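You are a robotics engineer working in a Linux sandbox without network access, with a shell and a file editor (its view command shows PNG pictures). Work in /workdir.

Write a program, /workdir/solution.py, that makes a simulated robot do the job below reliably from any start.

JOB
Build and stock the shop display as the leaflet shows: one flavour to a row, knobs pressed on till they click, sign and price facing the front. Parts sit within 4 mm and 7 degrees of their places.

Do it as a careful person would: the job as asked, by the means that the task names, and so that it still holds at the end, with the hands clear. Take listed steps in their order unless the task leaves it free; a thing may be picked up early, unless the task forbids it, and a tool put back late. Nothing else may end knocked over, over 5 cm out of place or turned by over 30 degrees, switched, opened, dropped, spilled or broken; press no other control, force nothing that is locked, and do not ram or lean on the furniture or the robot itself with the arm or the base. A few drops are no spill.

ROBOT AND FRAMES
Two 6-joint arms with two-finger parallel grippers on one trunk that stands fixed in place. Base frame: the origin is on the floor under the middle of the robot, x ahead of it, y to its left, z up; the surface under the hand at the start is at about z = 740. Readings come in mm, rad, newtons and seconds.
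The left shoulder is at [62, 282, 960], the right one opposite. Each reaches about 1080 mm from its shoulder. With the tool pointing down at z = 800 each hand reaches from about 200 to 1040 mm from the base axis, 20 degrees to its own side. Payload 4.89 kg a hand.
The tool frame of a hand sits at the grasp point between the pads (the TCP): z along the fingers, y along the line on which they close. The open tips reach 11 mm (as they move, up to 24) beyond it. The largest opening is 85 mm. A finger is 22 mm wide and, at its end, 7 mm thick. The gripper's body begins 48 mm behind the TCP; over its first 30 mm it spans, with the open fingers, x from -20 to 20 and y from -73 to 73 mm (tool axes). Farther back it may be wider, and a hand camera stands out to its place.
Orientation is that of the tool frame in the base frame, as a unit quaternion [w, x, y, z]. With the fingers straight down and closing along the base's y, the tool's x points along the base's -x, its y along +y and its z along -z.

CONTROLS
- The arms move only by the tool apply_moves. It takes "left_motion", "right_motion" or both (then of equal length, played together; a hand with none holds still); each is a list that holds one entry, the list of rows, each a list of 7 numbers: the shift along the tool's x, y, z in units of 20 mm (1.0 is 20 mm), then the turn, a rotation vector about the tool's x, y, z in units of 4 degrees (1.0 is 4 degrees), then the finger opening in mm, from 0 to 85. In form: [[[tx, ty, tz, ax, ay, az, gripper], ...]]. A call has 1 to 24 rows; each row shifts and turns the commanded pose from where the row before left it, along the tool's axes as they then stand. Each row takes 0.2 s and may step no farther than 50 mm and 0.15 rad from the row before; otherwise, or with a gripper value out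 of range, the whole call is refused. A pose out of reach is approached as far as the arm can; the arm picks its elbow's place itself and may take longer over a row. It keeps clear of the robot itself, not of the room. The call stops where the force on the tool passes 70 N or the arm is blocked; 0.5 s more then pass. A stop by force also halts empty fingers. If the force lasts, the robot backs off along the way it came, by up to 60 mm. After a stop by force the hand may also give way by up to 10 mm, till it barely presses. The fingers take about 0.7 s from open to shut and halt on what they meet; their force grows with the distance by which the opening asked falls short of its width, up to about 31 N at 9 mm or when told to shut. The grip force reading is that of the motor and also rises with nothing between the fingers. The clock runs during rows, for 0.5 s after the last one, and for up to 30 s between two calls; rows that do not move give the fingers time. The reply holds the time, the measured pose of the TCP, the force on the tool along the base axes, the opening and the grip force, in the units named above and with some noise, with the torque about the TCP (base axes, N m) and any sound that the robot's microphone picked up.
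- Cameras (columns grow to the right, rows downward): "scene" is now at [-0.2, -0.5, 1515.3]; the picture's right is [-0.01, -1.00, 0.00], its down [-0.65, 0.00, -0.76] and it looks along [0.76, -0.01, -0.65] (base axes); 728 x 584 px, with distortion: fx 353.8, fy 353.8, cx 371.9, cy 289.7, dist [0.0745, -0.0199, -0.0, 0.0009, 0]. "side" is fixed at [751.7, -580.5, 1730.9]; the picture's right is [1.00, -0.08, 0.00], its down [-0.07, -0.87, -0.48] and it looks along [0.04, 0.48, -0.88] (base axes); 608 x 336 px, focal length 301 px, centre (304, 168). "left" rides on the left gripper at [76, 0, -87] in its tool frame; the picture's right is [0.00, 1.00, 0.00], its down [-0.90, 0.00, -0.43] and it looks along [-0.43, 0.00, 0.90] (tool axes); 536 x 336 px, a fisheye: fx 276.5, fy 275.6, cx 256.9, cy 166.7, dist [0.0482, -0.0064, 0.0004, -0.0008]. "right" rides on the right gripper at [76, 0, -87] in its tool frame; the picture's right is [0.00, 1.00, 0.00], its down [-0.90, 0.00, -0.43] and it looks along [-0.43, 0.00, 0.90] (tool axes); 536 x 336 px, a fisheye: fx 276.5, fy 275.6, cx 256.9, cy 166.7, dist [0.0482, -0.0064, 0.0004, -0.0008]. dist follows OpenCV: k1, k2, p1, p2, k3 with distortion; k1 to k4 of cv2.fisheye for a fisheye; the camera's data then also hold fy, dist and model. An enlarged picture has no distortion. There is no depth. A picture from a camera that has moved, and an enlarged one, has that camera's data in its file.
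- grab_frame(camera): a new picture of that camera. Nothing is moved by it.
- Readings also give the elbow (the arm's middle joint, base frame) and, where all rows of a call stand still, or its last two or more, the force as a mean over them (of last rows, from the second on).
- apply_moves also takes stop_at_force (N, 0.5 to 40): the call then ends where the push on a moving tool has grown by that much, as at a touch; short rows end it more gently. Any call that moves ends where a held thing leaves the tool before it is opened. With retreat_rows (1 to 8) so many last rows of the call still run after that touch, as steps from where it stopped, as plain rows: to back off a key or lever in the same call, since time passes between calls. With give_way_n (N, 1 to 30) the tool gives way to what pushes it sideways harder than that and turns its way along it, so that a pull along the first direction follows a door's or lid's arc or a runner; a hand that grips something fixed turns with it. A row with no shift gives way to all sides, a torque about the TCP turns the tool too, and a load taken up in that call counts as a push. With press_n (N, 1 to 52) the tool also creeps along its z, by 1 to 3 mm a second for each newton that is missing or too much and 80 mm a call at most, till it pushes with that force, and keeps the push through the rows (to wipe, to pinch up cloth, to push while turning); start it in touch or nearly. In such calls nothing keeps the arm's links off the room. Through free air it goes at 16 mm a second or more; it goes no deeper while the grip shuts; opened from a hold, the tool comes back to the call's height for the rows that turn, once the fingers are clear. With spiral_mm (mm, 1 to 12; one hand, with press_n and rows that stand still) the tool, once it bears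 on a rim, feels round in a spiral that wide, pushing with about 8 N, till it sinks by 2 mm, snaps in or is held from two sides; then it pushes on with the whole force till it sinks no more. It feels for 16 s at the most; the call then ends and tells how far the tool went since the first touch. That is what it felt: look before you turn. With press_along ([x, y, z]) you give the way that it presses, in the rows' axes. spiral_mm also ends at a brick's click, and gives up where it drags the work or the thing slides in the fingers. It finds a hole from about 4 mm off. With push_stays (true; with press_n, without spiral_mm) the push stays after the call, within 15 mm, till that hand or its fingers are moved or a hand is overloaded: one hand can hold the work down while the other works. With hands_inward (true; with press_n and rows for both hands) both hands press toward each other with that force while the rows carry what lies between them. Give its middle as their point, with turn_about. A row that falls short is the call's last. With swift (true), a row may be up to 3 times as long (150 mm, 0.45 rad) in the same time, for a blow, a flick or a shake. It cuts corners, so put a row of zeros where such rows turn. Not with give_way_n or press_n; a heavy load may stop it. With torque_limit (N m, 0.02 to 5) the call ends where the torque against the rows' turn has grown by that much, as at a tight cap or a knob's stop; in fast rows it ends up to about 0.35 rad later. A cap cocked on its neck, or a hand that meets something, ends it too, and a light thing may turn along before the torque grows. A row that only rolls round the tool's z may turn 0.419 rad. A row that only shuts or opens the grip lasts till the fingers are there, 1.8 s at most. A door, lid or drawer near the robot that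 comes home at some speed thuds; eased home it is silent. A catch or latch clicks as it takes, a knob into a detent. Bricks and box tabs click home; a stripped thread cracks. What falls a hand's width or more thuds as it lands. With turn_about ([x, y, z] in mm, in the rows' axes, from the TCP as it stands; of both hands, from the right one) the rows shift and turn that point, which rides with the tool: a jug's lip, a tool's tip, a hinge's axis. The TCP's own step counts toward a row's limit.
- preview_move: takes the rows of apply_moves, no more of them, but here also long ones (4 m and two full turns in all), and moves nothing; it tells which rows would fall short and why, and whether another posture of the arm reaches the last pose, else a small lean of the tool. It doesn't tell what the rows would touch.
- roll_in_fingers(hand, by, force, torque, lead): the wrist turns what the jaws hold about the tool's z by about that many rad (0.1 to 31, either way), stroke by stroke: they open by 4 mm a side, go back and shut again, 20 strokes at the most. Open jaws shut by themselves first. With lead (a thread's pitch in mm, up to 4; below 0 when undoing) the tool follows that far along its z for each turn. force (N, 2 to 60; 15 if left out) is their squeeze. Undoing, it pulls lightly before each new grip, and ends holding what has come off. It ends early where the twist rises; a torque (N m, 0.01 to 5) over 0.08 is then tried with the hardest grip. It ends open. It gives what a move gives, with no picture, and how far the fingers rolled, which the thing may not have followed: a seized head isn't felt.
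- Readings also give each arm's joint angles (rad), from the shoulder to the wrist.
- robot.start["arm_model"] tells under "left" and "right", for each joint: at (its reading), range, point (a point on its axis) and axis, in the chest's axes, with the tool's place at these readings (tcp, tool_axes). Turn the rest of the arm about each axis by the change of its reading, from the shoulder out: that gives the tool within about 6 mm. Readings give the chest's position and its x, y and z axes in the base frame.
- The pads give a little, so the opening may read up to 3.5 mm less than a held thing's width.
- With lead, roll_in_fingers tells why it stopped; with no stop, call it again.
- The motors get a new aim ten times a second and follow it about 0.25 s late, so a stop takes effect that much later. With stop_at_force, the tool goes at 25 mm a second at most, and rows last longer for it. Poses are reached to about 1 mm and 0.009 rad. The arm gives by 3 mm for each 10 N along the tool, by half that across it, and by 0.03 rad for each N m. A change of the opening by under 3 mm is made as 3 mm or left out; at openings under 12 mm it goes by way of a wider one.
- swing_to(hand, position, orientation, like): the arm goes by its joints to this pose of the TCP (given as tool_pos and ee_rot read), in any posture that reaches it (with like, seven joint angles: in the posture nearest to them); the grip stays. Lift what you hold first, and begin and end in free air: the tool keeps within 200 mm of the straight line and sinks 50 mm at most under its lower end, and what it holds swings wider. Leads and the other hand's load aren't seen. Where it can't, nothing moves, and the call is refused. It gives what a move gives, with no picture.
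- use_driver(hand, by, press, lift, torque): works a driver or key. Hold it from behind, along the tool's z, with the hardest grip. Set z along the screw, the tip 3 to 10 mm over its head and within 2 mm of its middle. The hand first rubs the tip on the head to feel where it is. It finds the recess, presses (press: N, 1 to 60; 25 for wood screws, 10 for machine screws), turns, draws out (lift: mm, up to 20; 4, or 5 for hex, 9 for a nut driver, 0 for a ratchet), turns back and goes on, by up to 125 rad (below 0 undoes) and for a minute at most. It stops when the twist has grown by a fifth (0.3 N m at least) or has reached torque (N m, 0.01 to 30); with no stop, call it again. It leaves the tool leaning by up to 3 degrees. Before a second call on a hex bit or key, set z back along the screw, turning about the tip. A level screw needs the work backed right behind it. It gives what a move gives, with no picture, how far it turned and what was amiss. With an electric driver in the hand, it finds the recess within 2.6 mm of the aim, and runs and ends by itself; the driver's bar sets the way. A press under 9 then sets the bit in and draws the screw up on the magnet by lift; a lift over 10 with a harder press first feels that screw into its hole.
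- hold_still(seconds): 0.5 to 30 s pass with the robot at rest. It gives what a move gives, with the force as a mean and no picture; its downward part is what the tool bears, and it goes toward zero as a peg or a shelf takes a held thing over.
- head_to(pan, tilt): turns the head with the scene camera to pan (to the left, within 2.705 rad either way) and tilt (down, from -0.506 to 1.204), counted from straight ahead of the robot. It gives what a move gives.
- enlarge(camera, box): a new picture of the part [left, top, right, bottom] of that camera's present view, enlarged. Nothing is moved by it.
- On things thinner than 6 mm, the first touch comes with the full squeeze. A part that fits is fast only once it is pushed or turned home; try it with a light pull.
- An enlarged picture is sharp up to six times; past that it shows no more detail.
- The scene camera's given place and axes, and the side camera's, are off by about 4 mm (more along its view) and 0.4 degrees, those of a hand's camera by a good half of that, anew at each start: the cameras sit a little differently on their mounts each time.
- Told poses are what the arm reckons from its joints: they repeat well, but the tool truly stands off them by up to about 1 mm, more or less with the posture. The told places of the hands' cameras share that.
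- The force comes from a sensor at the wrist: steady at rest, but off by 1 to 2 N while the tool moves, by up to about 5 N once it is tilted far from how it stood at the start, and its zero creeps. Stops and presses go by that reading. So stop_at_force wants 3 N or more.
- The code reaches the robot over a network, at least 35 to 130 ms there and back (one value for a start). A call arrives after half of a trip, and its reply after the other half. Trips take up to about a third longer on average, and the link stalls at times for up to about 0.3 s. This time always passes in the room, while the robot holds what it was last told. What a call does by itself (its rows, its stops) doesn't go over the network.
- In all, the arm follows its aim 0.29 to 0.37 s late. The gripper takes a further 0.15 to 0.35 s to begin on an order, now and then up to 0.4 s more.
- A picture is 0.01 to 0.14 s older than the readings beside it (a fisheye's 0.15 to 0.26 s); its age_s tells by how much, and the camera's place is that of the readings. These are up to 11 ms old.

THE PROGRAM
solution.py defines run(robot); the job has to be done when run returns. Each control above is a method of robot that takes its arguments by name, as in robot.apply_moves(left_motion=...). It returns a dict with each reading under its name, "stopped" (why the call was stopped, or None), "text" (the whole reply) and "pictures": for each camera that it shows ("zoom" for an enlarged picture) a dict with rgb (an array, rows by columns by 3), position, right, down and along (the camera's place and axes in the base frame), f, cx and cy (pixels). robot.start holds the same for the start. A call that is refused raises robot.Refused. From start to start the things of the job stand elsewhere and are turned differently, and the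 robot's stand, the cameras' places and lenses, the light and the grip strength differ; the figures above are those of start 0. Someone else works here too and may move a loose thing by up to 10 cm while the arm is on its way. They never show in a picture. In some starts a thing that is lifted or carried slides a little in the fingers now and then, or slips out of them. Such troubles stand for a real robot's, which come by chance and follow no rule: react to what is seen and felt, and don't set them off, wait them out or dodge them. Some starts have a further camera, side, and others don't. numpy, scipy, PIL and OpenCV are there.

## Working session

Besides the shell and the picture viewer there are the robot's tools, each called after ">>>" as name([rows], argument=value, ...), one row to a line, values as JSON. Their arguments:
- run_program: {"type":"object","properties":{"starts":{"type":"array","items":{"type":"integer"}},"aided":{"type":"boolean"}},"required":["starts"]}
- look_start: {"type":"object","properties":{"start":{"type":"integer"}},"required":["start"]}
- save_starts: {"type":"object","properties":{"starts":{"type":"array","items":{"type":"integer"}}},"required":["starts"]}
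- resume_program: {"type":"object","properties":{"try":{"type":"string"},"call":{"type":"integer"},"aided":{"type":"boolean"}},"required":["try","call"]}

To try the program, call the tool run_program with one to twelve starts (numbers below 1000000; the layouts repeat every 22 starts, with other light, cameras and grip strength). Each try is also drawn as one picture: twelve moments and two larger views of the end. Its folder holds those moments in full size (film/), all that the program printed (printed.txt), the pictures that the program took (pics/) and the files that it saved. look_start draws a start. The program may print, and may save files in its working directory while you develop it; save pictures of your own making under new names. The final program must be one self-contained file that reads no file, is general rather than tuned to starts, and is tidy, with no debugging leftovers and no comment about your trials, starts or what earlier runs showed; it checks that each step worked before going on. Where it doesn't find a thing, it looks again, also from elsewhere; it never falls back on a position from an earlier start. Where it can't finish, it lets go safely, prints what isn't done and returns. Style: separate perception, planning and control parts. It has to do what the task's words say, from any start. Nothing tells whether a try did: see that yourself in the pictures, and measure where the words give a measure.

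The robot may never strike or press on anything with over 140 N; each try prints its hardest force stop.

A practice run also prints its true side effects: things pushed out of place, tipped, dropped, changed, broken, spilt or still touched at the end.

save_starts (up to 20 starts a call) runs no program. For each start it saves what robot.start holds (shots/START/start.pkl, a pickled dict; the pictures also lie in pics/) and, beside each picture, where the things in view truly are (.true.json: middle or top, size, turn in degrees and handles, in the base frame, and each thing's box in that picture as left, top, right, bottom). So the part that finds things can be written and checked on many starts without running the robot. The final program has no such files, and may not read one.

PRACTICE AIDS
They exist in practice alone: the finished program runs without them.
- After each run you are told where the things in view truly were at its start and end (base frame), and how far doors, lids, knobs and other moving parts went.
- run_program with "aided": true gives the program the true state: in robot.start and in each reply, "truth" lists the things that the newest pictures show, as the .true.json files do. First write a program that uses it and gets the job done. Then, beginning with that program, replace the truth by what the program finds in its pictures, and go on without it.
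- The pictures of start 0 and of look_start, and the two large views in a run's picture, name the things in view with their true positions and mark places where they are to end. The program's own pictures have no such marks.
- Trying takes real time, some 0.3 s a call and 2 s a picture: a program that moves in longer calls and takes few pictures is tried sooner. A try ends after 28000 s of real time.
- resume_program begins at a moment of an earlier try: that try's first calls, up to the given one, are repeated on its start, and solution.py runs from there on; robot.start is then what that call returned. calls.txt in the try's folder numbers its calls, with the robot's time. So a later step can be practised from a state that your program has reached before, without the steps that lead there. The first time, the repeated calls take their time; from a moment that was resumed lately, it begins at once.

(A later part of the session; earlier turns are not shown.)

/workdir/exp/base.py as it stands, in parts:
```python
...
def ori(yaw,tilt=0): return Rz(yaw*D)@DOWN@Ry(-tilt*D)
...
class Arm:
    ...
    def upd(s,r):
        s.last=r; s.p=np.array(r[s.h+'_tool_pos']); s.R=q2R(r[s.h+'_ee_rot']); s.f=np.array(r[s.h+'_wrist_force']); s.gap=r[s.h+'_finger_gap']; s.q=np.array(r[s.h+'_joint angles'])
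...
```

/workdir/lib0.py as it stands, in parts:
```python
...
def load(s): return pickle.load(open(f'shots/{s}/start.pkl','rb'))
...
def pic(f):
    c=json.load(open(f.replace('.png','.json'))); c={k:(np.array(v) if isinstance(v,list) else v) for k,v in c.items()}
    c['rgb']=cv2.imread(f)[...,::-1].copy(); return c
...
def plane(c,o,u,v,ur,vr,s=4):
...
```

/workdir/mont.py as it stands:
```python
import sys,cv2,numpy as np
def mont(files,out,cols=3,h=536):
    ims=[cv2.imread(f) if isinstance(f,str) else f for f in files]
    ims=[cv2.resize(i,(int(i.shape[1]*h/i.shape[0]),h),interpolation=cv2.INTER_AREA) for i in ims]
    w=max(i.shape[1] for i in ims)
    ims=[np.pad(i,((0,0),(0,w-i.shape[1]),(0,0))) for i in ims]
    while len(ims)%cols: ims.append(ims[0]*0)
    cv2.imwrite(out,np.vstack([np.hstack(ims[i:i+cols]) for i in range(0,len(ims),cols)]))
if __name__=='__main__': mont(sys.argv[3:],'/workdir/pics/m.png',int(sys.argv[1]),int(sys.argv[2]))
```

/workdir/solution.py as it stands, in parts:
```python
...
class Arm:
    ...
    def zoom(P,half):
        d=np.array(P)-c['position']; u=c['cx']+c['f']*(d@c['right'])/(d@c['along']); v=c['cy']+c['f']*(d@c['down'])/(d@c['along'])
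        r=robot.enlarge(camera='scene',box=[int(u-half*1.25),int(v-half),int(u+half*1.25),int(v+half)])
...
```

>>> run_program(starts=[0])

```text
start 0: the program ran to its end; ended at 65 s after 54 calls; force stops 0; side effects: none; picture: runs/007_start0/film.png
truly, at the start (base frame, mm): display base middle [860.0, -65.0, 756.0], turned -93.0 degrees; short post middle [609.0, -262.0, 764.0], turned -99.0 degrees; short post middle [1018.0, -171.0, 764.0], turned -148.0 degrees; display shelf middle [680.0, -355.0, 746.0], turned -89.0 degrees; tall post middle [869.0, -440.0, 781.0], turned 147.0 degrees; tall post middle [891.0, -366.0, 781.0], turned -108.0 degrees; display shelf middle [776.0, -361.0, 746.0], turned -86.0 degrees; header sign middle [947.0, -375.0, 797.0], turned -92.0 degrees; price block middle [669.0, -16.0, 756.0], turned 70.0 degrees; spiral cracker tub middle [888.0, 437.0, 766.0], turned 31.0 degrees; spiral cracker tub middle [613.0, 275.0, 766.0], turned 61.0 degrees; spiral cracker tub middle [831.0, 184.0, 766.0], turned 97.0 degrees; macaroni tub middle [792.0, 319.0, 766.0], turned -37.0 degrees; macaroni tub middle [713.0, 450.0, 766.0], turned 62.0 degrees; macaroni tub middle [970.0, 218.0, 766.0], turned -119.0 degrees; cheese stick tub middle [959.0, 129.0, 766.0], turned 70.0 degrees
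truly, at the end (base frame, mm): display base middle [860.0, -65.0, 756.0], turned -93.0 degrees; short post middle [609.0, -262.0, 764.0], turned -99.0 degrees; short post middle [1018.0, -171.0, 764.0], turned -148.0 degrees; display shelf middle [680.0, -355.0, 746.0], turned -89.0 degrees; tall post middle [869.0, -440.0, 781.0], turned 147.0 degrees; tall post middle [891.0, -366.0, 781.0], turned -108.0 degrees; display shelf middle [776.0, -361.0, 746.0], turned -86.0 degrees; header sign middle [947.0, -375.0, 797.0], turned -92.0 degrees; price block middle [669.0, -16.0, 756.0], turned 70.0 degrees; spiral cracker tub middle [888.0, 437.0, 766.0], turned 31.0 degrees; spiral cracker tub middle [613.0, 275.0, 766.0], turned 61.0 degrees; spiral cracker tub middle [831.0, 184.0, 766.0], turned 97.0 degrees; macaroni tub middle [792.0, 319.0, 766.0], turned -37.0 degrees; macaroni tub middle [713.0, 450.0, 766.0], turned 62.0 degrees; macaroni tub middle [970.0, 218.0, 766.0], turned -119.0 degrees; cheese stick tub middle [959.0, 129.0, 766.0], turned 70.0 degrees
.3  0.3] gap 85.3 0.1 t 9.2 None [] 1.7s
go right [560 -20 900] err [-0.4  0.4 -0.3] [ 0.08  0.08 -0.16] F [-0.4  0.1  0.6] gap 85.3 0.1 t 13.8 None [] 2.3s
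go right [560 -20 900] err [-0.4  0.4 -0.3] [ 0.08  0.08 -0.16] F [-0.2  0.1  0.6] gap 56.5 0.1 t 16.0 None [] 0.9s
go right [560 -20 900] err [ 0.8 -1.   0.3] [-0.   -0.16  0.32] F [-0.1 -0.1  0. ] gap 26.3 0.1 t 18.2 None [] 1.0s
go right [560 -20 900] err [-0.1  0.3  0.4] [-0.   -0.16 -0.16] F [0.  0.3 0.4] gap 12.2 0.0 t 20.4 None [] 1.3s
go right [560 -20 900] err [0.3 0.4 0.2] [-0.16  0.32  0.32] F [-0.2  0.7  0.8] gap 56.9 0.0 t 28.1 None [] 1.1s
go left [ 450  520 1050] err [-0.1  0.4  0.6] [ 0.   -0.46 -0.11] F [ 0.1 -0.4 -0.1] gap 85.3 0.0 t 32.2 None [] 2.1s
go right [ 800. -100.  900.] err [-0.6  0.2  0.5] [ 0.08 -0.25 -0.09] F [-0.1  0.5  0.3] gap 56.9 0.0 t 35.7 None [] 1.8s
still [-0.6  0.1  0.8] [ 0.2  -0.24 -0.19]
still [-0.6  0.1  0.8] [ 0.2  -0.24 -0.19]
still [-0.6  0.1  0.8] [ 0.2  -0.24 -0.19]
go right [ 800. -100.  900.] err [-0.9 -0.1  0.1] [ 0.2  -0.24 -0.19] F [-0.3  0.6  0.4] gap 56.9 0.1 t 40.0 None [] 0.4s
go right [ 800. -100.  900.] err [0.3 0.1 0.2] [-0.35  0.29  0.34] F [-0.5  0.6  0.5] gap 56.9 0.0 t 40.9 None [] 0.4s
go right [ 800. -100.  900.] err [ 0.2 -0.3  0.2] [ 0.07 -0.13 -0.09] F [0.  0.2 0.2] gap 56.5 0.0 t 41.9 None [] 0.5s
go right [ 800. -100.  900.] err [ 0.2 -0.2  0. ] [-0.07 -0.03  0.02] F [0.1 0.3 0.3] gap 56.9 0.0 t 42.8 None [] 0.4s
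zero [ 0.2 -0.2  0. ] [-0.07 -0.03  0.02]
zero [ 0.2 -0.2  0. ] [-0.07 -0.03  0.02]
zero [ 0.2 -0.2  0. ] [-0.07 -0.03  0.02]
0.3y [ 0.2 -0.2  0. ] [-0.07 -0.03  0.02]
0.3y [0.2 1.  0. ] [-0.07 -0.03  0.02]
0.3y [ 0.2  0.9 -0.1] [-0.07 -0.03  0.02]
0.3y [ 0.2  0.9 -0.1] [-0.07 -0.03  0.02]
0.3y [ 0.   1.9 -0.1] [-0.07 -0.03  0.02]
0.3y [ 0.   1.9 -0.2] [-0.07 -0.03  0.02]
0.3y [ 0.   1.9 -0.2] [-0.07 -0.03  0.02]
0.3y [ 0.   1.9 -0.2] [-0.07 -0.03  0.02]
-0.3y [ 0.   1.9 -0.1] [-0.07 -0.03  0.02]
-0.3y [ 0.   1.9 -0.1] [-0.07 -0.03  0.02]
-0.3y [ 0.   1.9 -0.1] [-0.07 -0.03  0.02]
-0.3y [ 0.   1.9 -0.2] [-0.07 -0.03  0.02]
-0.3y [ 0.2  0.9 -0.1] [-0.07 -0.03  0.02]
-0.3y [0.2 1.  0. ] [-0.07 -0.03  0.02]
-0.3y [0.2 1.  0. ] [-0.07 -0.03  0.02]
-0.3y [ 0.1 -0.3 -0.2] [-0.07 -0.03  0.02]
z [ 0.54210524  0.19791304 10.26191758] [-0.07 -0.03  0.02]
z [-0.07884315  0.27853052  0.41976721] [-0.07 -0.03  0.02]
z [ 0.36815952  0.06630146 10.19411902] [-0.06 -0.14  0.02]
z [-0.14126581  0.16278473  0.53248953] [-0.07 -0.03  0.02]
```

```bash
cd /workdir; ls runs/007_start0/ runs/007_start0/pics/*zoom.png | tr '\n' ' '; python3 -c "
from lib0 import *
import pickle,glob
P=pickle.load(open(glob.glob('runs/007_start0/**/poses.pkl',recursive=True)[0],'rb'))
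F=sorted(glob.glob('runs/007_start0/pics/*zoom.png'))
a=plane(pic(F[0]),P[0][0],P[0][1][:,0],P[0][1][:,2],(-110,120),(-230,35),2.6)
b=plane(pic(F[2]),P[1][0],P[1][1][:,1],P[1][1][:,2],(-100,100),(-230,35),2.6)
c=[plane(pic(F[2*i+1]),P[i][0],P[i][1][:,1],P[i][1][:,2],(-5,85),(-90,30),4.5) for i in (1,2,3,4)]
top=np.hstack([a,b]); bot=np.hstack(c)
top=np.pad(top,((0,0),(0,bot.shape[1]-top.shape[1]),(0,0)))
im=np.vstack([top,bot]); im=(255*(im/255.)**0.6).astype('uint8')
cv2.imwrite('pics/m.png',im)
"
```

```text
runs/007_start0/pics/005_zoom.png runs/007_start0/pics/006_zoom.png runs/007_start0/pics/009_zoom.png runs/007_start0/pics/010_zoom.png runs/007_start0/pics/012_zoom.png runs/007_start0/pics/013_zoom.png runs/007_start0/pics/015_zoom.png runs/007_start0/pics/016_zoom.png runs/007_start0/pics/019_zoom.png runs/007_start0/pics/020_zoom.png runs/007_start0/pics/024_zoom.png runs/007_start0/pics/025_zoom.png runs/007_start0/pics/026_zoom.png  runs/007_start0/: calls.txt film film.png pics poses.pkl printed.txt solution.py 
```

View /workdir/pics/m.png

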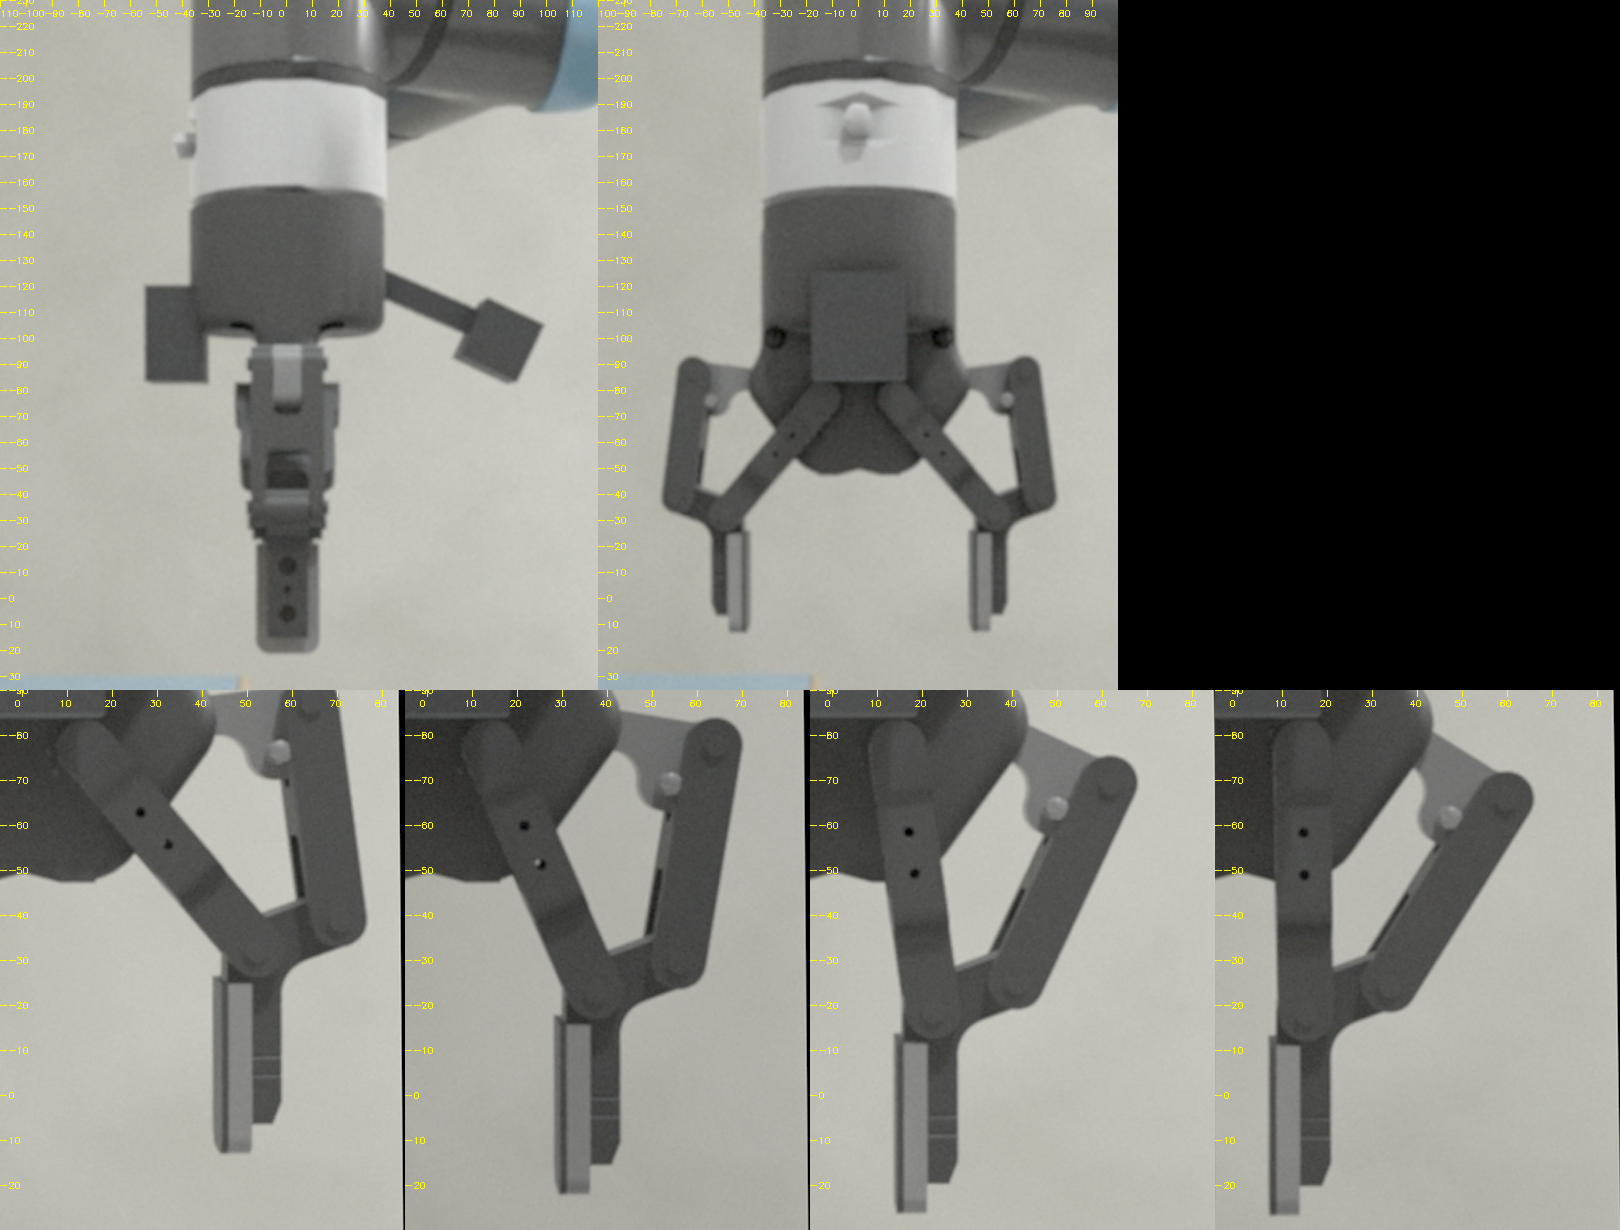

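```bash
cd /workdir
cat exp/base.py - > solution.py <<'E'
def run(robot):
    L=Arm(robot,'left')
    def go(p,R=None,**k):
        R=L.R if R is None else R
        if 'g' in k: L.g=k.pop('g')
        rows=L.rows(p,R,k.pop('step',30))+[[0,0,0,0,0,0,L.g]]*k.pop('hold',0)
        while rows:
            r=robot.apply_moves(left_motion=[rows[:24]],**k); rows=rows[24:]; L.upd(r)
            if r['stopped']: break
        extra=[l for l in r['text'].split('\n') if 'sound' in l or 'hear' in l or 'micro' in l]
        if r['stopped'] or extra: print('   t',r['clock'],L.p,L.gap,L.f,r['stopped'],extra)
        return r
    tubs=[t for t in robot.start['truth'] if 'tub' in t['name'] and np.hypot(t['centre'][0]-60,t['centre'][1]-420)<880]
    last={}
    for n in range(14):
        t=tubs[n%len(tubs)]; c=np.array(t['centre'][:2]+[0.])
        go(c+[0,0,900],ori(0),g=72)
        r=robot.enlarge(camera='left',box=[160,60,360,260])
        near=[u for u in r.get('truth',[]) if u['name']==t['name']]
        if near:
            u=min(near,key=lambda u:np.hypot(*(np.array(u['centre'][:2])-c[:2])))
            d=np.hypot(*(np.array(u['centre'][:2])-c[:2]))
            if d>4:
                print(n,'moved',c,u); t['centre']=u['centre']; 
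                if u['tilt']>10 or d>130: continue
                c=np.array(u['centre'][:2]+[0.]); go(c+[0,0,900],ori(0))
        r=go(c+[0,0,801],ori(0),stop_at_force=8)
        if r['stopped']: go(c+[0,0,900],ori(0)); print(n,'blocked'); continue
        r=go(L.p,ori(0),g=0,hold=4); g0=L.gap; f0=r['left_finger_force']; t0=r['clock']
        if g0<40: print(n,'missed',g0); go(c+[0,0,900],ori(0),g=72); continue
        ok=True
        for p in (c+[0,0,880],c+[-40,-150,880],c+[0,0,880]):
            r=go(p,ori(0))
            if r['stopped']: ok=False; break
        r=robot.enlarge(camera='left',box=[190,110,330,250]); u=[u for u in r.get('truth',[]) if u['name']==t['name']]
        u=min(u,key=lambda u:np.linalg.norm(np.array(u['centre'])-L.p)) if u else None
        print(n,'t',t0,'gap',g0,L.gap,f0,'rel',u and (np.array(u['centre'])-L.p).round(1),u and u['tilt'])
        if not ok:
            time.sleep(3); robot.enlarge(camera='left',box=[100,0,436,336]); go([L.p[0],L.p[1],900],ori(0),g=72); tubs.remove(t)
            if not tubs: break
            continue
        go(c+[0,0,825],ori(0)); q=L.rows(c+[0,0,795],ori(0)); r=robot.apply_moves(left_motion=[q],stop_at_force=5); L.upd(r)
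        go(L.p,ori(0),g=66,hold=3); go(c+[0,0,900],ori(0))
E
```

```text
(no output)
```

>>> run_program(starts=[1,2,3,4,5,6,7,8], aided=true)

```text
start 1: the program ran to its end; ended at 287 s after 163 calls; force stops 0; side effects: none; picture: runs/008_start1/film.png
truly, at the start (base frame, mm): display base middle [825.0, -140.0, 756.0], turned -91.0 degrees; short post middle [1036.0, -349.0, 764.0], turned 151.0 degrees; short post middle [766.0, -686.0, 764.0], turned 56.0 degrees; display shelf middle [660.0, -562.0, 746.0], turned -87.0 degrees; tall post middle [840.0, -367.0, 781.0], turned 38.0 degrees; tall post middle [834.0, -427.0, 781.0], turned -142.0 degrees; display shelf middle [760.0, -461.0, 746.0], turned -87.0 degrees; header sign middle [956.0, -445.0, 797.0], turned -79.0 degrees; price block middle [628.0, 192.0, 756.0], turned 91.0 degrees; spiral cracker tub middle [956.0, 346.0, 766.0], turned 104.0 degrees; spiral cracker tub middle [714.0, 245.0, 766.0], turned -111.0 degrees; spiral cracker tub middle [900.0, 210.0, 766.0], turned 159.0 degrees; macaroni tub middle [995.0, -3.0, 766.0], turned 92.0 degrees; macaroni tub middle [737.0, 63.0, 766.0], turned -27.0 degrees; macaroni tub middle [657.0, -104.0, 766.0], turned -53.0 degrees; cheese stick tub middle [994.0, 257.0, 766.0], turned 72.0 degrees
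truly, at the end (base frame, mm): display base middle [825.0, -140.0, 756.0], turned -91.0 degrees; short post middle [1036.0, -349.0, 764.0], turned 151.0 degrees; short post middle [766.0, -686.0, 764.0], turned 56.0 degrees; display shelf middle [660.0, -562.0, 746.0], turned -87.0 degrees; tall post middle [840.0, -367.0, 781.0], turned 38.0 degrees; tall post middle [834.0, -427.0, 781.0], turned -142.0 degrees; display shelf middle [760.0, -461.0, 746.0], turned -87.0 degrees; header sign middle [956.0, -445.0, 797.0], turned -79.0 degrees; price block middle [628.0, 192.0, 756.0], turned 91.0 degrees; spiral cracker tub middle [956.0, 346.0, 766.0], turned 104.0 degrees; spiral cracker tub middle [706.0, 325.0, 766.0], turned -117.0 degrees; spiral cracker tub middle [898.0, 224.0, 766.0], turned 159.0 degrees; macaroni tub middle [995.0, -3.0, 766.0], turned 92.0 degrees; macaroni tub middle [735.0, 62.0, 766.0], turned -27.0 degrees; macaroni tub middle [655.0, -104.0, 766.0], turned -45.0 degrees; cheese stick tub middle [994.0, 257.0, 766.0], turned 72.0 degrees
0 missed 0.0
1 t 20.8 gap 52.1 52.1 29.5 rel [ -0.2   0.1 -35.6] 1
2 t 42.0 gap 51.3 51.3 30.1 rel [ -1.7   0.2 -35. ] 1
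3 t 62.9 gap 52.1 52.1 30.2 rel [  0.3  -0.1 -35.6] 0
4 moved [714. 245.   0.] {'name': 'spiral cracker tub', 'centre': [708.0, 326.0, 766.0], 'size': [52.0, 52.0, 52.0], 'yaw': -121.0, 'tilt': 0, 'foot_top_z': [740.0, 792.0]}
4 t 84.5 gap 51.6 51.6 29.5 rel [  0.   -0.4 -34.9] 0
5 t 105.7 gap 52.1 52.1 29.7 rel [ -0.4   1.2 -35.1] 1
6 t 127.2 gap 51.3 51.3 29.3 rel [ -0.3   0.2 -35.6] 0
7 t 148.1 gap 52.1 52.1 29.5 rel [  0.    0.  -35.3] 0
8 t 169.1 gap 51.6 51.3 29.4 rel [ -1.4   0.1 -33.8] 0
9 moved [900. 210.   0.] {'name': 'spiral cracker tub', 'centre': [899.0, 217.0, 766.0], 'size': [52.0, 52.0, 52.0], 'yaw': 159.0, 'tilt': 0, 'foot_top_z': [740.0, 792.0]}
9 t 191.3 gap 52.1 52.1 29.7 rel [ -0.2  -0.2 -35.3] 0
10 t 212.5 gap 51.3 51.3 29.4 rel [ -1.4   0.7 -34.5] 0
11 t 233.7 gap 51.3 51.3 30.1 rel [ -1.7   0.2 -35.9] 0
12 t 254.5 gap 51.3 51.3 29.5 rel [ -1.   -0.2 -36.8] 0
13 t 275.7 gap 52.1 52.1 29.5 rel [ -0.3  -0.1 -34.9] 1

start 2: the program ran to its end; ended at 291 s after 168 calls; force stops 0; side effects: none; picture: runs/008_start2/film.png
truly, at the start (base frame, mm): display base middle [840.0, -150.0, 756.0], turned -90.0 degrees; short post middle [832.0, -339.0, 764.0], turned -147.0 degrees; short post middle [1085.0, -369.0, 764.0], turned -118.0 degrees; display shelf middle [679.0, -480.0, 746.0], turned -91.0 degrees; tall post middle [882.0, -396.0, 781.0], turned -79.0 degrees; tall post middle [600.0, -411.0, 781.0], turned 80.0 degrees; display shelf middle [817.0, -586.0, 746.0], turned -113.0 degrees; header sign middle [950.0, -461.0, 797.0], turned -84.0 degrees; price block middle [678.0, -134.0, 756.0], turned -85.0 degrees; spiral cracker tub middle [933.0, 58.0, 766.0], turned -47.0 degrees; spiral cracker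 tub middle [940.0, 150.0, 766.0], turned -56.0 degrees; spiral cracker tub middle [668.0, -34.0, 766.0], turned 158.0 degrees; macaroni tub middle [794.0, 239.0, 766.0], turned 89.0 degrees; macaroni tub middle [701.0, 357.0, 766.0], turned 77.0 degrees; macaroni tub middle [901.0, 284.0, 766.0], turned 45.0 degrees; cheese stick tub middle [672.0, 78.0, 766.0], turned 164.0 degrees
truly, at the end (base frame, mm): display base middle [840.0, -150.0, 756.0], turned -90.0 degrees; short post middle [832.0, -339.0, 764.0], turned -147.0 degrees; short post middle [1085.0, -369.0, 764.0], turned -118.0 degrees; display shelf middle [679.0, -480.0, 746.0], turned -91.0 degrees; tall post middle [882.0, -396.0, 781.0], turned -79.0 degrees; tall post middle [600.0, -411.0, 781.0], turned 80.0 degrees; display shelf middle [817.0, -586.0, 746.0], turned -113.0 degrees; header sign middle [950.0, -461.0, 797.0], turned -84.0 degrees; price block middle [678.0, -134.0, 756.0], turned -85.0 degrees; spiral cracker tub middle [933.0, 58.0, 766.0], turned -47.0 degrees; spiral cracker tub middle [940.0, 150.0, 766.0], turned -56.0 degrees; spiral cracker tub middle [668.0, -33.0, 766.0], turned 155.0 degrees; macaroni tub middle [793.0, 238.0, 766.0], turned 89.0 degrees; macaroni tub middle [703.0, 357.0, 766.0], turned 77.0 degrees; macaroni tub middle [900.0, 284.0, 766.0], turned 45.0 degrees; cheese stick tub middle [672.0, 78.0, 766.0], turned 163.0 degrees
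0 t 10.1 gap 52.0 52.0 23.7 rel [ -0.9  -0.3 -35.4] 0
1 t 31.4 gap 52.0 52.0 23.8 rel [ -0.5  -0.4 -34.7] 0
2 t 51.6 gap 51.7 51.7 23.7 rel [  1.6  -0.1 -35.1] 0
3 t 72.5 gap 51.1 51.1 23.8 rel [ -0.7  -0.1 -35.3] 1
4 t 93.9 gap 52.0 52.0 23.7 rel [ -1.2   0.4 -35.9] 0
5 t 113.7 gap 52.0 52.0 23.7 rel [ -0.2   0.4 -35.4] 0
6 t 135.0 gap 52.0 52.0 23.7 rel [ -0.8  -0.1 -35.8] 0
7 t 155.2 gap 51.7 51.7 23.8 rel [  1.5   0.5 -35.6] 0
8 t 176.0 gap 51.1 51.1 23.9 rel [ -1.9  -0.2 -35.3] 1
9 t 197.4 gap 52.0 52.0 23.6 rel [ -0.4   0.2 -35.6] 0
10 t 217.7 gap 52.0 51.7 23.9 rel [ -0.5   0.  -36.3] 1
11 t 239.0 gap 52.0 52.0 24.0 rel [ -1.1   0.3 -35.7] 0
12 t 259.0 gap 51.7 51.7 23.5 rel [  1.3   0.7 -34.4] 0
13 t 279.7 gap 51.1 51.1 23.3 rel [ -1.8   0.1 -35.7] 1

start 3: the program ran to its end; ended at 291 s after 169 calls; force stops 0; side effects: none; picture: runs/008_start3/film.png
truly, at the start (base frame, mm): display base middle [865.0, -125.0, 756.0], turned 1.0 degrees; short post middle [913.0, -344.0, 764.0], turned -27.0 degrees; short post middle [815.0, -667.0, 764.0], turned -49.0 degrees; display shelf middle [670.0, -530.0, 746.0], turned -97.0 degrees; tall post middle [852.0, -392.0, 781.0], turned 100.0 degrees; tall post middle [914.0, -535.0, 781.0], turned 58.0 degrees; display shelf middle [775.0, -455.0, 746.0], turned -91.0 degrees; header sign middle [985.0, -492.0, 797.0], turned -95.0 degrees; price block middle [663.0, -81.0, 756.0], turned -160.0 degrees; spiral cracker tub middle [735.0, 155.0, 766.0], turned 15.0 degrees; spiral cracker tub middle [920.0, 171.0, 766.0], turned -92.0 degrees; spiral cracker tub middle [746.0, 266.0, 766.0], turned 102.0 degrees; macaroni tub middle [975.0, 353.0, 766.0], turned -16.0 degrees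; macaroni tub middle [1020.0, 230.0, 766.0], turned 24.0 degrees; macaroni tub middle [755.0, 52.0, 766.0], turned -39.0 degrees; cheese stick tub middle [930.0, 59.0, 766.0], turned -59.0 degrees
truly, at the end (base frame, mm): display base middle [865.0, -125.0, 756.0], turned 1.0 degrees; short post middle [913.0, -344.0, 764.0], turned -27.0 degrees; short post middle [815.0, -667.0, 764.0], turned -49.0 degrees; display shelf middle [670.0, -530.0, 746.0], turned -97.0 degrees; tall post middle [852.0, -392.0, 781.0], turned 100.0 degrees; tall post middle [914.0, -535.0, 781.0], turned 58.0 degrees; display shelf middle [775.0, -455.0, 746.0], turned -91.0 degrees; header sign middle [985.0, -492.0, 797.0], turned -95.0 degrees; price block middle [663.0, -81.0, 756.0], turned -160.0 degrees; spiral cracker tub middle [733.0, 154.0, 766.0], turned 10.0 degrees; spiral cracker tub middle [920.0, 171.0, 766.0], turned -92.0 degrees; spiral cracker tub middle [747.0, 265.0, 766.0], turned 102.0 degrees; macaroni tub middle [975.0, 353.0, 766.0], turned -16.0 degrees; macaroni tub middle [1020.0, 230.0, 766.0], turned 24.0 degrees; macaroni tub middle [755.0, 59.0, 766.0], turned -40.0 degrees; cheese stick tub middle [930.0, 59.0, 766.0], turned -59.0 degrees
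0 t 9.4 gap 51.9 51.9 23.6 rel [ -0.5   0.  -35.1] 1
1 t 29.9 gap 51.6 51.6 23.5 rel [ -0.8  -0.3 -35.5] 1
2 t 51.1 gap 51.9 51.9 23.5 rel [ -1.2  -0.5 -35.6] 0
3 t 71.6 gap 51.9 51.6 23.5 rel [ -0.6  -0.1 -35.1] 0
4 t 92.2 gap 51.6 51.6 24.1 rel [  0.   -0.5 -35.7] 0
5 t 113.5 gap 51.9 51.9 24.0 rel [ -0.5  -0.2 -35.6] 1
6 t 134.1 gap 51.6 51.3 23.6 rel [ -0.6   0.1 -41.2] 1
7 t 154.3 gap 51.6 51.6 23.6 rel [  0.3  -0.4 -35.2] 0
8 t 175.5 gap 51.9 51.9 24.0 rel [ -2.2  -0.1 -34.7] 0
9 t 196.0 gap 51.3 51.3 23.7 rel [ -0.8  -0.5 -36. ] 0
10 t 216.5 gap 51.6 51.6 23.9 rel [  0.7  -0.2 -34.2] 0
11 moved [755.  52.   0.] {'name': 'macaroni tub', 'centre': [754.0, 59.0, 766.0], 'size': [52.0, 52.0, 52.0], 'yaw': -40.0, 'tilt': 0, 'foot_top_z': [740.0, 792.0]}
11 t 238.3 gap 51.6 51.6 23.7 rel [  0.6  -0.7 -34.7] 1
12 t 259.2 gap 51.3 51.3 23.8 rel [ -1.1   0.  -34.9] 1
13 t 279.0 gap 51.6 51.6 23.9 rel [  0.9  -0.3 -35.8] 0

start 4: the program ran to its end; ended at 291 s after 168 calls; force stops 0; side effects: none; picture: runs/008_start4/film.png
truly, at the start (base frame, mm): display base middle [851.0, -55.0, 756.0], turned -90.0 degrees; short post middle [642.0, -58.0, 764.0], turned 66.0 degrees; short post middle [1048.0, -385.0, 764.0], turned -154.0 degrees; display shelf middle [665.0, -363.0, 746.0], turned -94.0 degrees; tall post middle [919.0, -260.0, 781.0], turned -59.0 degrees; tall post middle [870.0, -382.0, 781.0], turned 120.0 degrees; display shelf middle [787.0, -350.0, 746.0], turned -90.0 degrees; header sign middle [967.0, -376.0, 797.0], turned -89.0 degrees; price block middle [621.0, 114.0, 756.0], turned -116.0 degrees; spiral cracker tub middle [876.0, 310.0, 766.0], turned 169.0 degrees; spiral cracker tub middle [720.0, 307.0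, 766.0], turned -5.0 degrees; spiral cracker tub middle [802.0, 168.0, 766.0], turned -114.0 degrees; macaroni tub middle [693.0, 91.0, 766.0], turned 176.0 degrees; macaroni tub middle [973.0, 345.0, 766.0], turned -43.0 degrees; macaroni tub middle [718.0, 202.0, 766.0], turned -117.0 degrees; cheese stick tub middle [919.0, 227.0, 766.0], turned 134.0 degrees
truly, at the end (base frame, mm): display base middle [851.0, -55.0, 756.0], turned -90.0 degrees; short post middle [642.0, -58.0, 764.0], turned 66.0 degrees; short post middle [1048.0, -385.0, 764.0], turned -154.0 degrees; display shelf middle [665.0, -363.0, 746.0], turned -94.0 degrees; tall post middle [919.0, -260.0, 781.0], turned -59.0 degrees; tall post middle [870.0, -382.0, 781.0], turned 120.0 degrees; display shelf middle [787.0, -350.0, 746.0], turned -90.0 degrees; header sign middle [967.0, -376.0, 797.0], turned -89.0 degrees; price block middle [621.0, 114.0, 756.0], turned -116.0 degrees; spiral cracker tub middle [874.0, 310.0, 766.0], turned 169.0 degrees; spiral cracker tub middle [721.0, 307.0, 766.0], turned -5.0 degrees; spiral cracker tub middle [802.0, 168.0, 766.0], turned -114.0 degrees; macaroni tub middle [694.0, 91.0, 766.0], turned 176.0 degrees; macaroni tub middle [973.0, 345.0, 766.0], turned -43.0 degrees; macaroni tub middle [718.0, 202.0, 766.0], turned -117.0 degrees; cheese stick tub middle [919.0, 227.0, 766.0], turned 134.0 degrees
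0 t 10.6 gap 51.5 51.5 26.6 rel [ -0.4   0.3 -34.9] 0
1 t 31.6 gap 51.5 51.5 26.4 rel [  0.6   0.6 -35. ] 0
2 t 52.3 gap 51.5 51.5 26.9 rel [  0.6   0.4 -35. ] 1
3 t 72.8 gap 52.0 52.0 27.0 rel [  0.6   0.1 -35.5] 0
4 t 93.3 gap 51.2 51.2 26.7 rel [ -0.3   0.5 -35.5] 0
5 t 114.3 gap 51.5 51.5 26.7 rel [ -0.9   0.7 -35.8] 1
6 t 134.9 gap 51.5 51.5 26.7 rel [ -0.5   0.4 -35.7] 0
7 t 155.6 gap 51.5 51.5 26.8 rel [ -0.9   0.7 -35.3] 0
8 t 176.1 gap 52.0 52.0 26.6 rel [  0.9   0.2 -35.2] 0
9 t 197.2 gap 51.2 51.2 26.8 rel [ -0.6   0.9 -36.1] 0
10 t 218.0 gap 51.5 51.5 26.0 rel [ -2.    0.8 -35. ] 0
11 t 238.7 gap 51.5 51.5 26.8 rel [  0.2   0.5 -34.5] 0
12 t 259.4 gap 51.5 51.5 26.7 rel [ -0.3   0.4 -35.8] 1
13 t 279.8 gap 52.0 52.0 26.1 rel [  0.2   0.7 -34.6] 0

start 5: the program ran to its end; ended at 298 s after 169 calls; force stops 0; side effects: none; picture: runs/008_start5/film.png
truly, at the start (base frame, mm): display base middle [877.0, -135.0, 756.0], turned -94.0 degrees; short post middle [626.0, -331.0, 764.0], turned -163.0 degrees; short post middle [871.0, -377.0, 764.0], turned -157.0 degrees; display shelf middle [687.0, -489.0, 746.0], turned -90.0 degrees; tall post middle [870.0, -451.0, 781.0], turned -164.0 degrees; tall post middle [785.0, -695.0, 781.0], turned 10.0 degrees; display shelf middle [771.0, -461.0, 746.0], turned -91.0 degrees; header sign middle [1037.0, -457.0, 797.0], turned -85.0 degrees; price block middle [659.0, -158.0, 756.0], turned -168.0 degrees; spiral cracker tub middle [973.0, 117.0, 766.0], turned 38.0 degrees; spiral cracker tub middle [657.0, 366.0, 766.0], turned -127.0 degrees; spiral cracker tub middle [819.0, 65.0, 766.0], turned -127.0 degrees; macaroni tub middle [855.0, 217.0, 766.0], turned 75.0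 degrees; macaroni tub middle [683.0, 133.0, 766.0], turned -58.0 degrees; macaroni tub middle [664.0, 257.0, 766.0], turned 134.0 degrees; cheese stick tub middle [708.0, 19.0, 766.0], turned -88.0 degrees
truly, at the end (base frame, mm): display base middle [877.0, -135.0, 756.0], turned -94.0 degrees; short post middle [626.0, -331.0, 764.0], turned -163.0 degrees; short post middle [871.0, -377.0, 764.0], turned -157.0 degrees; display shelf middle [687.0, -489.0, 746.0], turned -90.0 degrees; tall post middle [870.0, -451.0, 781.0], turned -164.0 degrees; tall post middle [785.0, -695.0, 781.0], turned 10.0 degrees; display shelf middle [771.0, -461.0, 746.0], turned -91.0 degrees; header sign middle [1037.0, -457.0, 797.0], turned -85.0 degrees; price block middle [659.0, -158.0, 756.0], turned -168.0 degrees; spiral cracker tub middle [973.0, 117.0, 766.0], turned 38.0 degrees; spiral cracker tub middle [657.0, 366.0, 766.0], turned -127.0 degrees; spiral cracker tub middle [819.0, 66.0, 766.0], turned -127.0 degrees; macaroni tub middle [855.0, 209.0, 766.0], turned 76.0 degrees; macaroni tub middle [683.0, 132.0, 766.0], turned -59.0 degrees; macaroni tub middle [663.0, 257.0, 766.0], turned 135.0 degrees; cheese stick tub middle [709.0, 19.0, 766.0], turned -89.0 degrees
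0 t 9.3 gap 52.0 52.0 28.8 rel [ -0.3   0.6 -35.2] 0
1 t 31.5 gap 52.0 52.0 28.2 rel [ -0.6   0.2 -35.9] 1
2 t 52.2 gap 52.0 52.0 28.9 rel [ -0.1   0.2 -35.2] 0
3 t 73.1 gap 51.6 51.6 28.8 rel [ -0.4   0.3 -34.8] 0
4 t 93.7 gap 51.6 51.6 28.5 rel [ -1.1   0.7 -35.1] 0
5 t 115.3 gap 52.0 52.0 28.8 rel [ -0.3   0.4 -35.5] 0
6 t 137.3 gap 52.0 52.0 29.0 rel [ -0.1   0.1 -35.5] 0
7 t 158.6 gap 52.0 52.0 28.7 rel [  0.8   0.  -35.2] 1
8 moved [855. 217.   0.] {'name': 'macaroni tub', 'centre': [854.0, 210.0, 766.0], 'size': [52.0, 52.0, 52.0], 'yaw': 76.0, 'tilt': 0, 'foot_top_z': [740.0, 792.0]}
8 t 179.6 gap 51.6 51.6 28.5 rel [  0.2   0.6 -34.5] 1
9 t 200.5 gap 51.6 51.6 28.9 rel [  0.    0.6 -34.8] 0
10 t 221.1 gap 51.6 51.2 28.5 rel [ -1.    0.1 -41.6] 0
11 t 242.2 gap 52.0 52.0 28.6 rel [  0.8   0.2 -35.6] 0
12 t 264.2 gap 52.0 52.0 29.2 rel [ -0.2  -0.1 -34.5] 1
13 t 286.3 gap 52.0 52.0 29.8 rel [ -0.2  -0.2 -34.3] 0

start 6: the program ran to its end; ended at 296 s after 168 calls; force stops 0; side effects: none; picture: runs/008_start6/film.png
truly, at the start (base frame, mm): display base middle [870.0, -9.0, 756.0], turned -85.0 degrees; short post middle [1075.0, -279.0, 764.0], turned 17.0 degrees; short post middle [669.0, -270.0, 764.0], turned 137.0 degrees; display shelf middle [731.0, -327.0, 746.0], turned -90.0 degrees; tall post middle [930.0, -471.0, 781.0], turned -114.0 degrees; tall post middle [961.0, -327.0, 781.0], turned 178.0 degrees; display shelf middle [847.0, -313.0, 746.0], turned -95.0 degrees; header sign middle [1006.0, -356.0, 797.0], turned -89.0 degrees; price block middle [689.0, 135.0, 756.0], turned 72.0 degrees; spiral cracker tub middle [808.0, 206.0, 766.0], turned -164.0 degrees; spiral cracker tub middle [714.0, 440.0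, 766.0], turned -55.0 degrees; spiral cracker tub middle [1066.0, 352.0, 766.0], turned 81.0 degrees; macaroni tub middle [966.0, 362.0, 766.0], turned -30.0 degrees; macaroni tub middle [869.0, 406.0, 766.0], turned 57.0 degrees; macaroni tub middle [719.0, 269.0, 766.0], turned 129.0 degrees; cheese stick tub middle [929.0, 229.0, 766.0], turned 170.0 degrees
truly, at the end (base frame, mm): display base middle [870.0, -9.0, 756.0], turned -85.0 degrees; short post middle [1075.0, -279.0, 764.0], turned 17.0 degrees; short post middle [669.0, -270.0, 764.0], turned 137.0 degrees; display shelf middle [731.0, -327.0, 746.0], turned -90.0 degrees; tall post middle [930.0, -471.0, 781.0], turned -114.0 degrees; tall post middle [961.0, -327.0, 781.0], turned 178.0 degrees; display shelf middle [847.0, -313.0, 746.0], turned -95.0 degrees; header sign middle [1006.0, -356.0, 797.0], turned -89.0 degrees; price block middle [689.0, 135.0, 756.0], turned 72.0 degrees; spiral cracker tub middle [808.0, 206.0, 766.0], turned -163.0 degrees; spiral cracker tub middle [712.0, 440.0, 766.0], turned -56.0 degrees; spiral cracker tub middle [1066.0, 352.0, 766.0], turned 81.0 degrees; macaroni tub middle [966.0, 362.0, 766.0], turned -30.0 degrees; macaroni tub middle [868.0, 406.0, 766.0], turned 57.0 degrees; macaroni tub middle [717.0, 269.0, 766.0], turned 129.0 degrees; cheese stick tub middle [929.0, 229.0, 766.0], turned 170.0 degrees
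0 t 9.6 gap 52.1 52.1 25.3 rel [  0.2   0.  -35.4] 0
1 t 31.5 gap 52.1 52.1 24.8 rel [ -0.7   0.4 -35.1] 0
2 t 52.6 gap 52.1 52.1 25.3 rel [  0.4  -0.2 -37.1] 0
3 t 73.3 gap 52.1 52.1 25.2 rel [ -0.5   0.1 -35.2] 0
4 t 93.9 gap 52.1 52.1 24.7 rel [  0.    0.3 -35.1] 0
5 t 115.5 gap 52.1 52.1 24.9 rel [ -0.8   0.6 -35.6] 0
6 t 136.5 gap 52.1 52.1 25.1 rel [ -0.6   0.6 -35.8] 0
7 t 157.6 gap 52.1 52.1 25.4 rel [ -0.4  -0.2 -34.8] 0
8 t 178.4 gap 52.1 52.1 24.8 rel [  0.6  -0.1 -35.4] 0
9 t 199.9 gap 52.1 52.1 25.6 rel [ -1.9   0.9 -34.8] 1
10 t 220.9 gap 52.1 52.1 24.6 rel [ -0.2   0.6 -35.6] 0
11 t 242.0 gap 52.1 52.1 25.2 rel [ -1.5   0.2 -34.8] 0
12 t 262.7 gap 52.1 52.1 25.0 rel [ -0.3   0.3 -35.6] 0
13 t 284.4 gap 52.1 52.1 24.7 rel [ -1.6   0.2 -35.3] 0

start 7: the program ran to its end; ended at 269 s after 151 calls; force stops 0; side effects: none; picture: runs/008_start7/film.png
truly, at the start (base frame, mm): display base middle [840.0, -150.0, 756.0], turned -90.0 degrees; short post middle [886.0, -572.0, 764.0], turned -87.0 degrees; short post middle [804.0, -374.0, 764.0], turned 63.0 degrees; display shelf middle [658.0, -495.0, 746.0], turned -85.0 degrees; tall post middle [1021.0, -359.0, 781.0], turned -50.0 degrees; tall post middle [1107.0, -414.0, 781.0], turned -19.0 degrees; display shelf middle [807.0, -565.0, 746.0], turned -92.0 degrees; header sign middle [948.0, -485.0, 797.0], turned -94.0 degrees; price block middle [671.0, -125.0, 756.0], turned 120.0 degrees; spiral cracker tub middle [855.0, 139.0, 766.0], turned -40.0 degrees; spiral cracker tub middle [674.0, -20.0, 766.0], turned -78.0 degrees; spiral cracker tub middle [944.0, 68.0, 766.0], turned -82.0 degrees; macaroni tub middle [894.0, 261.0, 766.0], turned -100.0 degrees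; macaroni tub middle [660.0, 125.0, 766.0], turned 25.0 degrees; macaroni tub middle [734.0, 348.0, 766.0], turned 128.0 degrees; cheese stick tub middle [1052.0, 225.0, 766.0], turned 96.0 degrees
truly, at the end (base frame, mm): display base middle [840.0, -150.0, 756.0], turned -90.0 degrees; short post middle [886.0, -572.0, 764.0], turned -87.0 degrees; short post middle [804.0, -374.0, 764.0], turned 63.0 degrees; display shelf middle [658.0, -495.0, 746.0], turned -85.0 degrees; tall post middle [1021.0, -359.0, 781.0], turned -50.0 degrees; tall post middle [1107.0, -414.0, 781.0], turned -19.0 degrees; display shelf middle [807.0, -565.0, 746.0], turned -92.0 degrees; header sign middle [948.0, -485.0, 797.0], turned -94.0 degrees; price block middle [671.0, -125.0, 756.0], turned 120.0 degrees; spiral cracker tub middle [853.0, 138.0, 766.0], turned -41.0 degrees; spiral cracker tub middle [673.0, -20.0, 766.0], turned -78.0 degrees; spiral cracker tub middle [944.0, 68.0, 766.0], turned -82.0 degrees; macaroni tub middle [894.0, 261.0, 766.0], turned -100.0 degrees; macaroni tub middle [653.0, 83.0, 764.0], turned 1.0 degrees; macaroni tub middle [734.0, 348.0, 766.0], turned 128.0 degrees; cheese stick tub middle [1052.0, 225.0, 766.0], turned 96.0 degrees
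0 t 10.4 gap 51.6 51.6 22.3 rel [ -0.4   0.  -35.5] 0
1 t 31.0 gap 51.6 51.6 22.1 rel [ -0.1  -0.2 -35.8] 0
2 t 52.8 gap 51.6 51.6 21.6 rel [  0.1  -0.3 -36. ] 0
3 t 74.1 gap 51.6 51.6 22.0 rel [  0.4   0.  -35.5] 0
4 t 95.9 gap 52.1 52.1 22.1 rel [  0.3  -0.4 -35.4] 1
5 t 117.0 gap 51.6 51.6 21.4 rel [ -1.9  -0.6 -35. ] 1
6 t 138.3 gap 51.6 51.6 21.5 rel [  0.6  -0.2 -34.2] 0
7 t 159.9 gap 51.6 51.6 21.7 rel [ -0.4   0.  -35.1] 0
8 missed 0.0
9 t 191.7 gap 52.1 52.1 21.2 rel [  0.3   0.2 -33.9] 0
10 t 212.2 gap 51.6 51.6 21.5 rel [ -2.7   0.2 -35.5] 1
11 t 233.4 gap 51.6 51.6 21.6 rel [ -1.   -0.6 -34.6] 0
12 t 255.0 gap 51.6 51.6 21.7 rel [  0.1  -0.5 -35.8] 0
13 moved [660. 125.   0.] {'name': 'macaroni tub', 'centre': [653.0, 83.0, 764.0], 'size': [52.0, 52.0, 52.0], 'yaw': 1.0, 'tilt': 86, 'foot_top_z': [728.0, 801.0]}

start 8: the program ran to its end; ended at 294 s after 170 calls; force stops 0; side effects: none; picture: runs/008_start8/film.png
truly, at the start (base frame, mm): display base middle [881.0, -46.0, 756.0], turned -91.0 degrees; short post middle [673.0, 18.0, 764.0], turned 33.0 degrees; short post middle [837.0, -250.0, 764.0], turned -155.0 degrees; display shelf middle [670.0, -348.0, 746.0], turned -93.0 degrees; tall post middle [891.0, -501.0, 781.0], turned -13.0 degrees; tall post middle [917.0, -311.0, 781.0], turned 89.0 degrees; display shelf middle [767.0, -366.0, 746.0], turned -94.0 degrees; header sign middle [1029.0, -359.0, 797.0], turned -122.0 degrees; price block middle [717.0, 89.0, 756.0], turned -90.0 degrees; spiral cracker tub middle [1034.0, 332.0, 766.0], turned 10.0 degrees; spiral cracker tub middle [637.0, 319.0, 766.0], turned 97.0 degrees; spiral cracker tub middle [814.0, 216.0, 766.0], turned -97.0 degrees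; macaroni tub middle [938.0, 244.0, 766.0], turned -174.0 degrees; macaroni tub middle [822.0, 465.0, 766.0], turned 42.0 degrees; macaroni tub middle [690.0, 199.0, 766.0], turned -134.0 degrees; cheese stick tub middle [902.0, 159.0, 766.0], turned -147.0 degrees
truly, at the end (base frame, mm): display base middle [881.0, -46.0, 756.0], turned -91.0 degrees; short post middle [673.0, 18.0, 764.0], turned 33.0 degrees; short post middle [837.0, -250.0, 764.0], turned -155.0 degrees; display shelf middle [670.0, -348.0, 746.0], turned -93.0 degrees; tall post middle [891.0, -501.0, 781.0], turned -13.0 degrees; tall post middle [917.0, -311.0, 781.0], turned 89.0 degrees; display shelf middle [767.0, -366.0, 746.0], turned -94.0 degrees; header sign middle [1029.0, -359.0, 797.0], turned -122.0 degrees; price block middle [717.0, 89.0, 756.0], turned -90.0 degrees; spiral cracker tub middle [1034.0, 332.0, 766.0], turned 10.0 degrees; spiral cracker tub middle [638.0, 319.0, 766.0], turned 98.0 degrees; spiral cracker tub middle [813.0, 211.0, 766.0], turned -97.0 degrees; macaroni tub middle [938.0, 244.0, 766.0], turned -174.0 degrees; macaroni tub middle [820.0, 458.0, 766.0], turned 43.0 degrees; macaroni tub middle [691.0, 199.0, 766.0], turned -135.0 degrees; cheese stick tub middle [902.0, 159.0, 766.0], turned -147.0 degrees
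0 t 8.6 gap 51.5 51.5 35.7 rel [  0.2  -0.2 -35.3] 0
1 t 29.3 gap 51.5 51.5 36.1 rel [ -0.3  -0.4 -35.1] 0
2 t 50.4 gap 51.5 51.5 35.6 rel [ -0.5   0.7 -36. ] 0
3 t 71.9 gap 51.2 51.2 35.7 rel [ -0.5   0.4 -35.1] 1
4 t 92.3 gap 51.2 51.2 35.3 rel [  0.2   0.3 -35.1] 0
5 moved [814. 216.   0.] {'name': 'spiral cracker tub', 'centre': [814.0, 206.0, 766.0], 'size': [52.0, 52.0, 52.0], 'yaw': -96.0, 'tilt': 0, 'foot_top_z': [740.0, 792.0]}
5 t 114.0 gap 51.5 51.5 36.1 rel [  0.    0.1 -35.8] 0
6 t 135.1 gap 51.5 51.5 35.4 rel [ -0.3   0.3 -36.3] 0
7 t 156.4 gap 51.2 51.2 35.3 rel [ -0.5   0.4 -35.7] 0
8 t 176.7 gap 51.2 51.2 35.3 rel [  1.1   0.1 -34.5] 0
9 t 197.7 gap 51.5 51.5 35.8 rel [ -0.1   0.3 -35.7] 1
10 t 218.7 gap 51.5 51.5 35.6 rel [ -1.5   0.  -35.8] 0
11 t 240.0 gap 51.2 51.2 36.1 rel [  0.7  -0.1 -36. ] 0
12 t 260.8 gap 51.2 51.2 34.9 rel [  1.4   0.4 -35.5] 0
13 moved [814. 206.   0.] {'name': 'spiral cracker tub', 'centre': [813.0, 211.0, 766.0], 'size': [52.0, 52.0, 52.0], 'yaw': -97.0, 'tilt': 0, 'foot_top_z': [740.0, 792.0]}
13 t 282.4 gap 51.5 51.5 35.8 rel [  0.7   0.4 -35. ] 1
```

```bash
cd /workdir
F=($(ls runs/008_start7/pics/*zoom.png)); python3 mont.py 5 300 ${F[6]} ${F[7]} ${F[8]} ${F[9]} ${F[10]} ${F[14]} ${F[15]} ${F[16]} ${F[17]} ${F[18]}; sed -n 38,52p runs/008_start7/calls.txt
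```

```text
38 66.9 s enlarge
39 71.6 s apply_moves
40 74.1 s apply_moves
41 75.4 s apply_moves
42 77.4 s apply_moves
43 79.7 s apply_moves
44 79.7 s enlarge
45 80.9 s apply_moves
46 82.8 s apply_moves
47 84.8 s apply_moves
48 86.3 s apply_moves
49 88.6 s apply_moves
50 88.7 s enlarge
51 93.4 s apply_moves
52 95.9 s apply_moves
```

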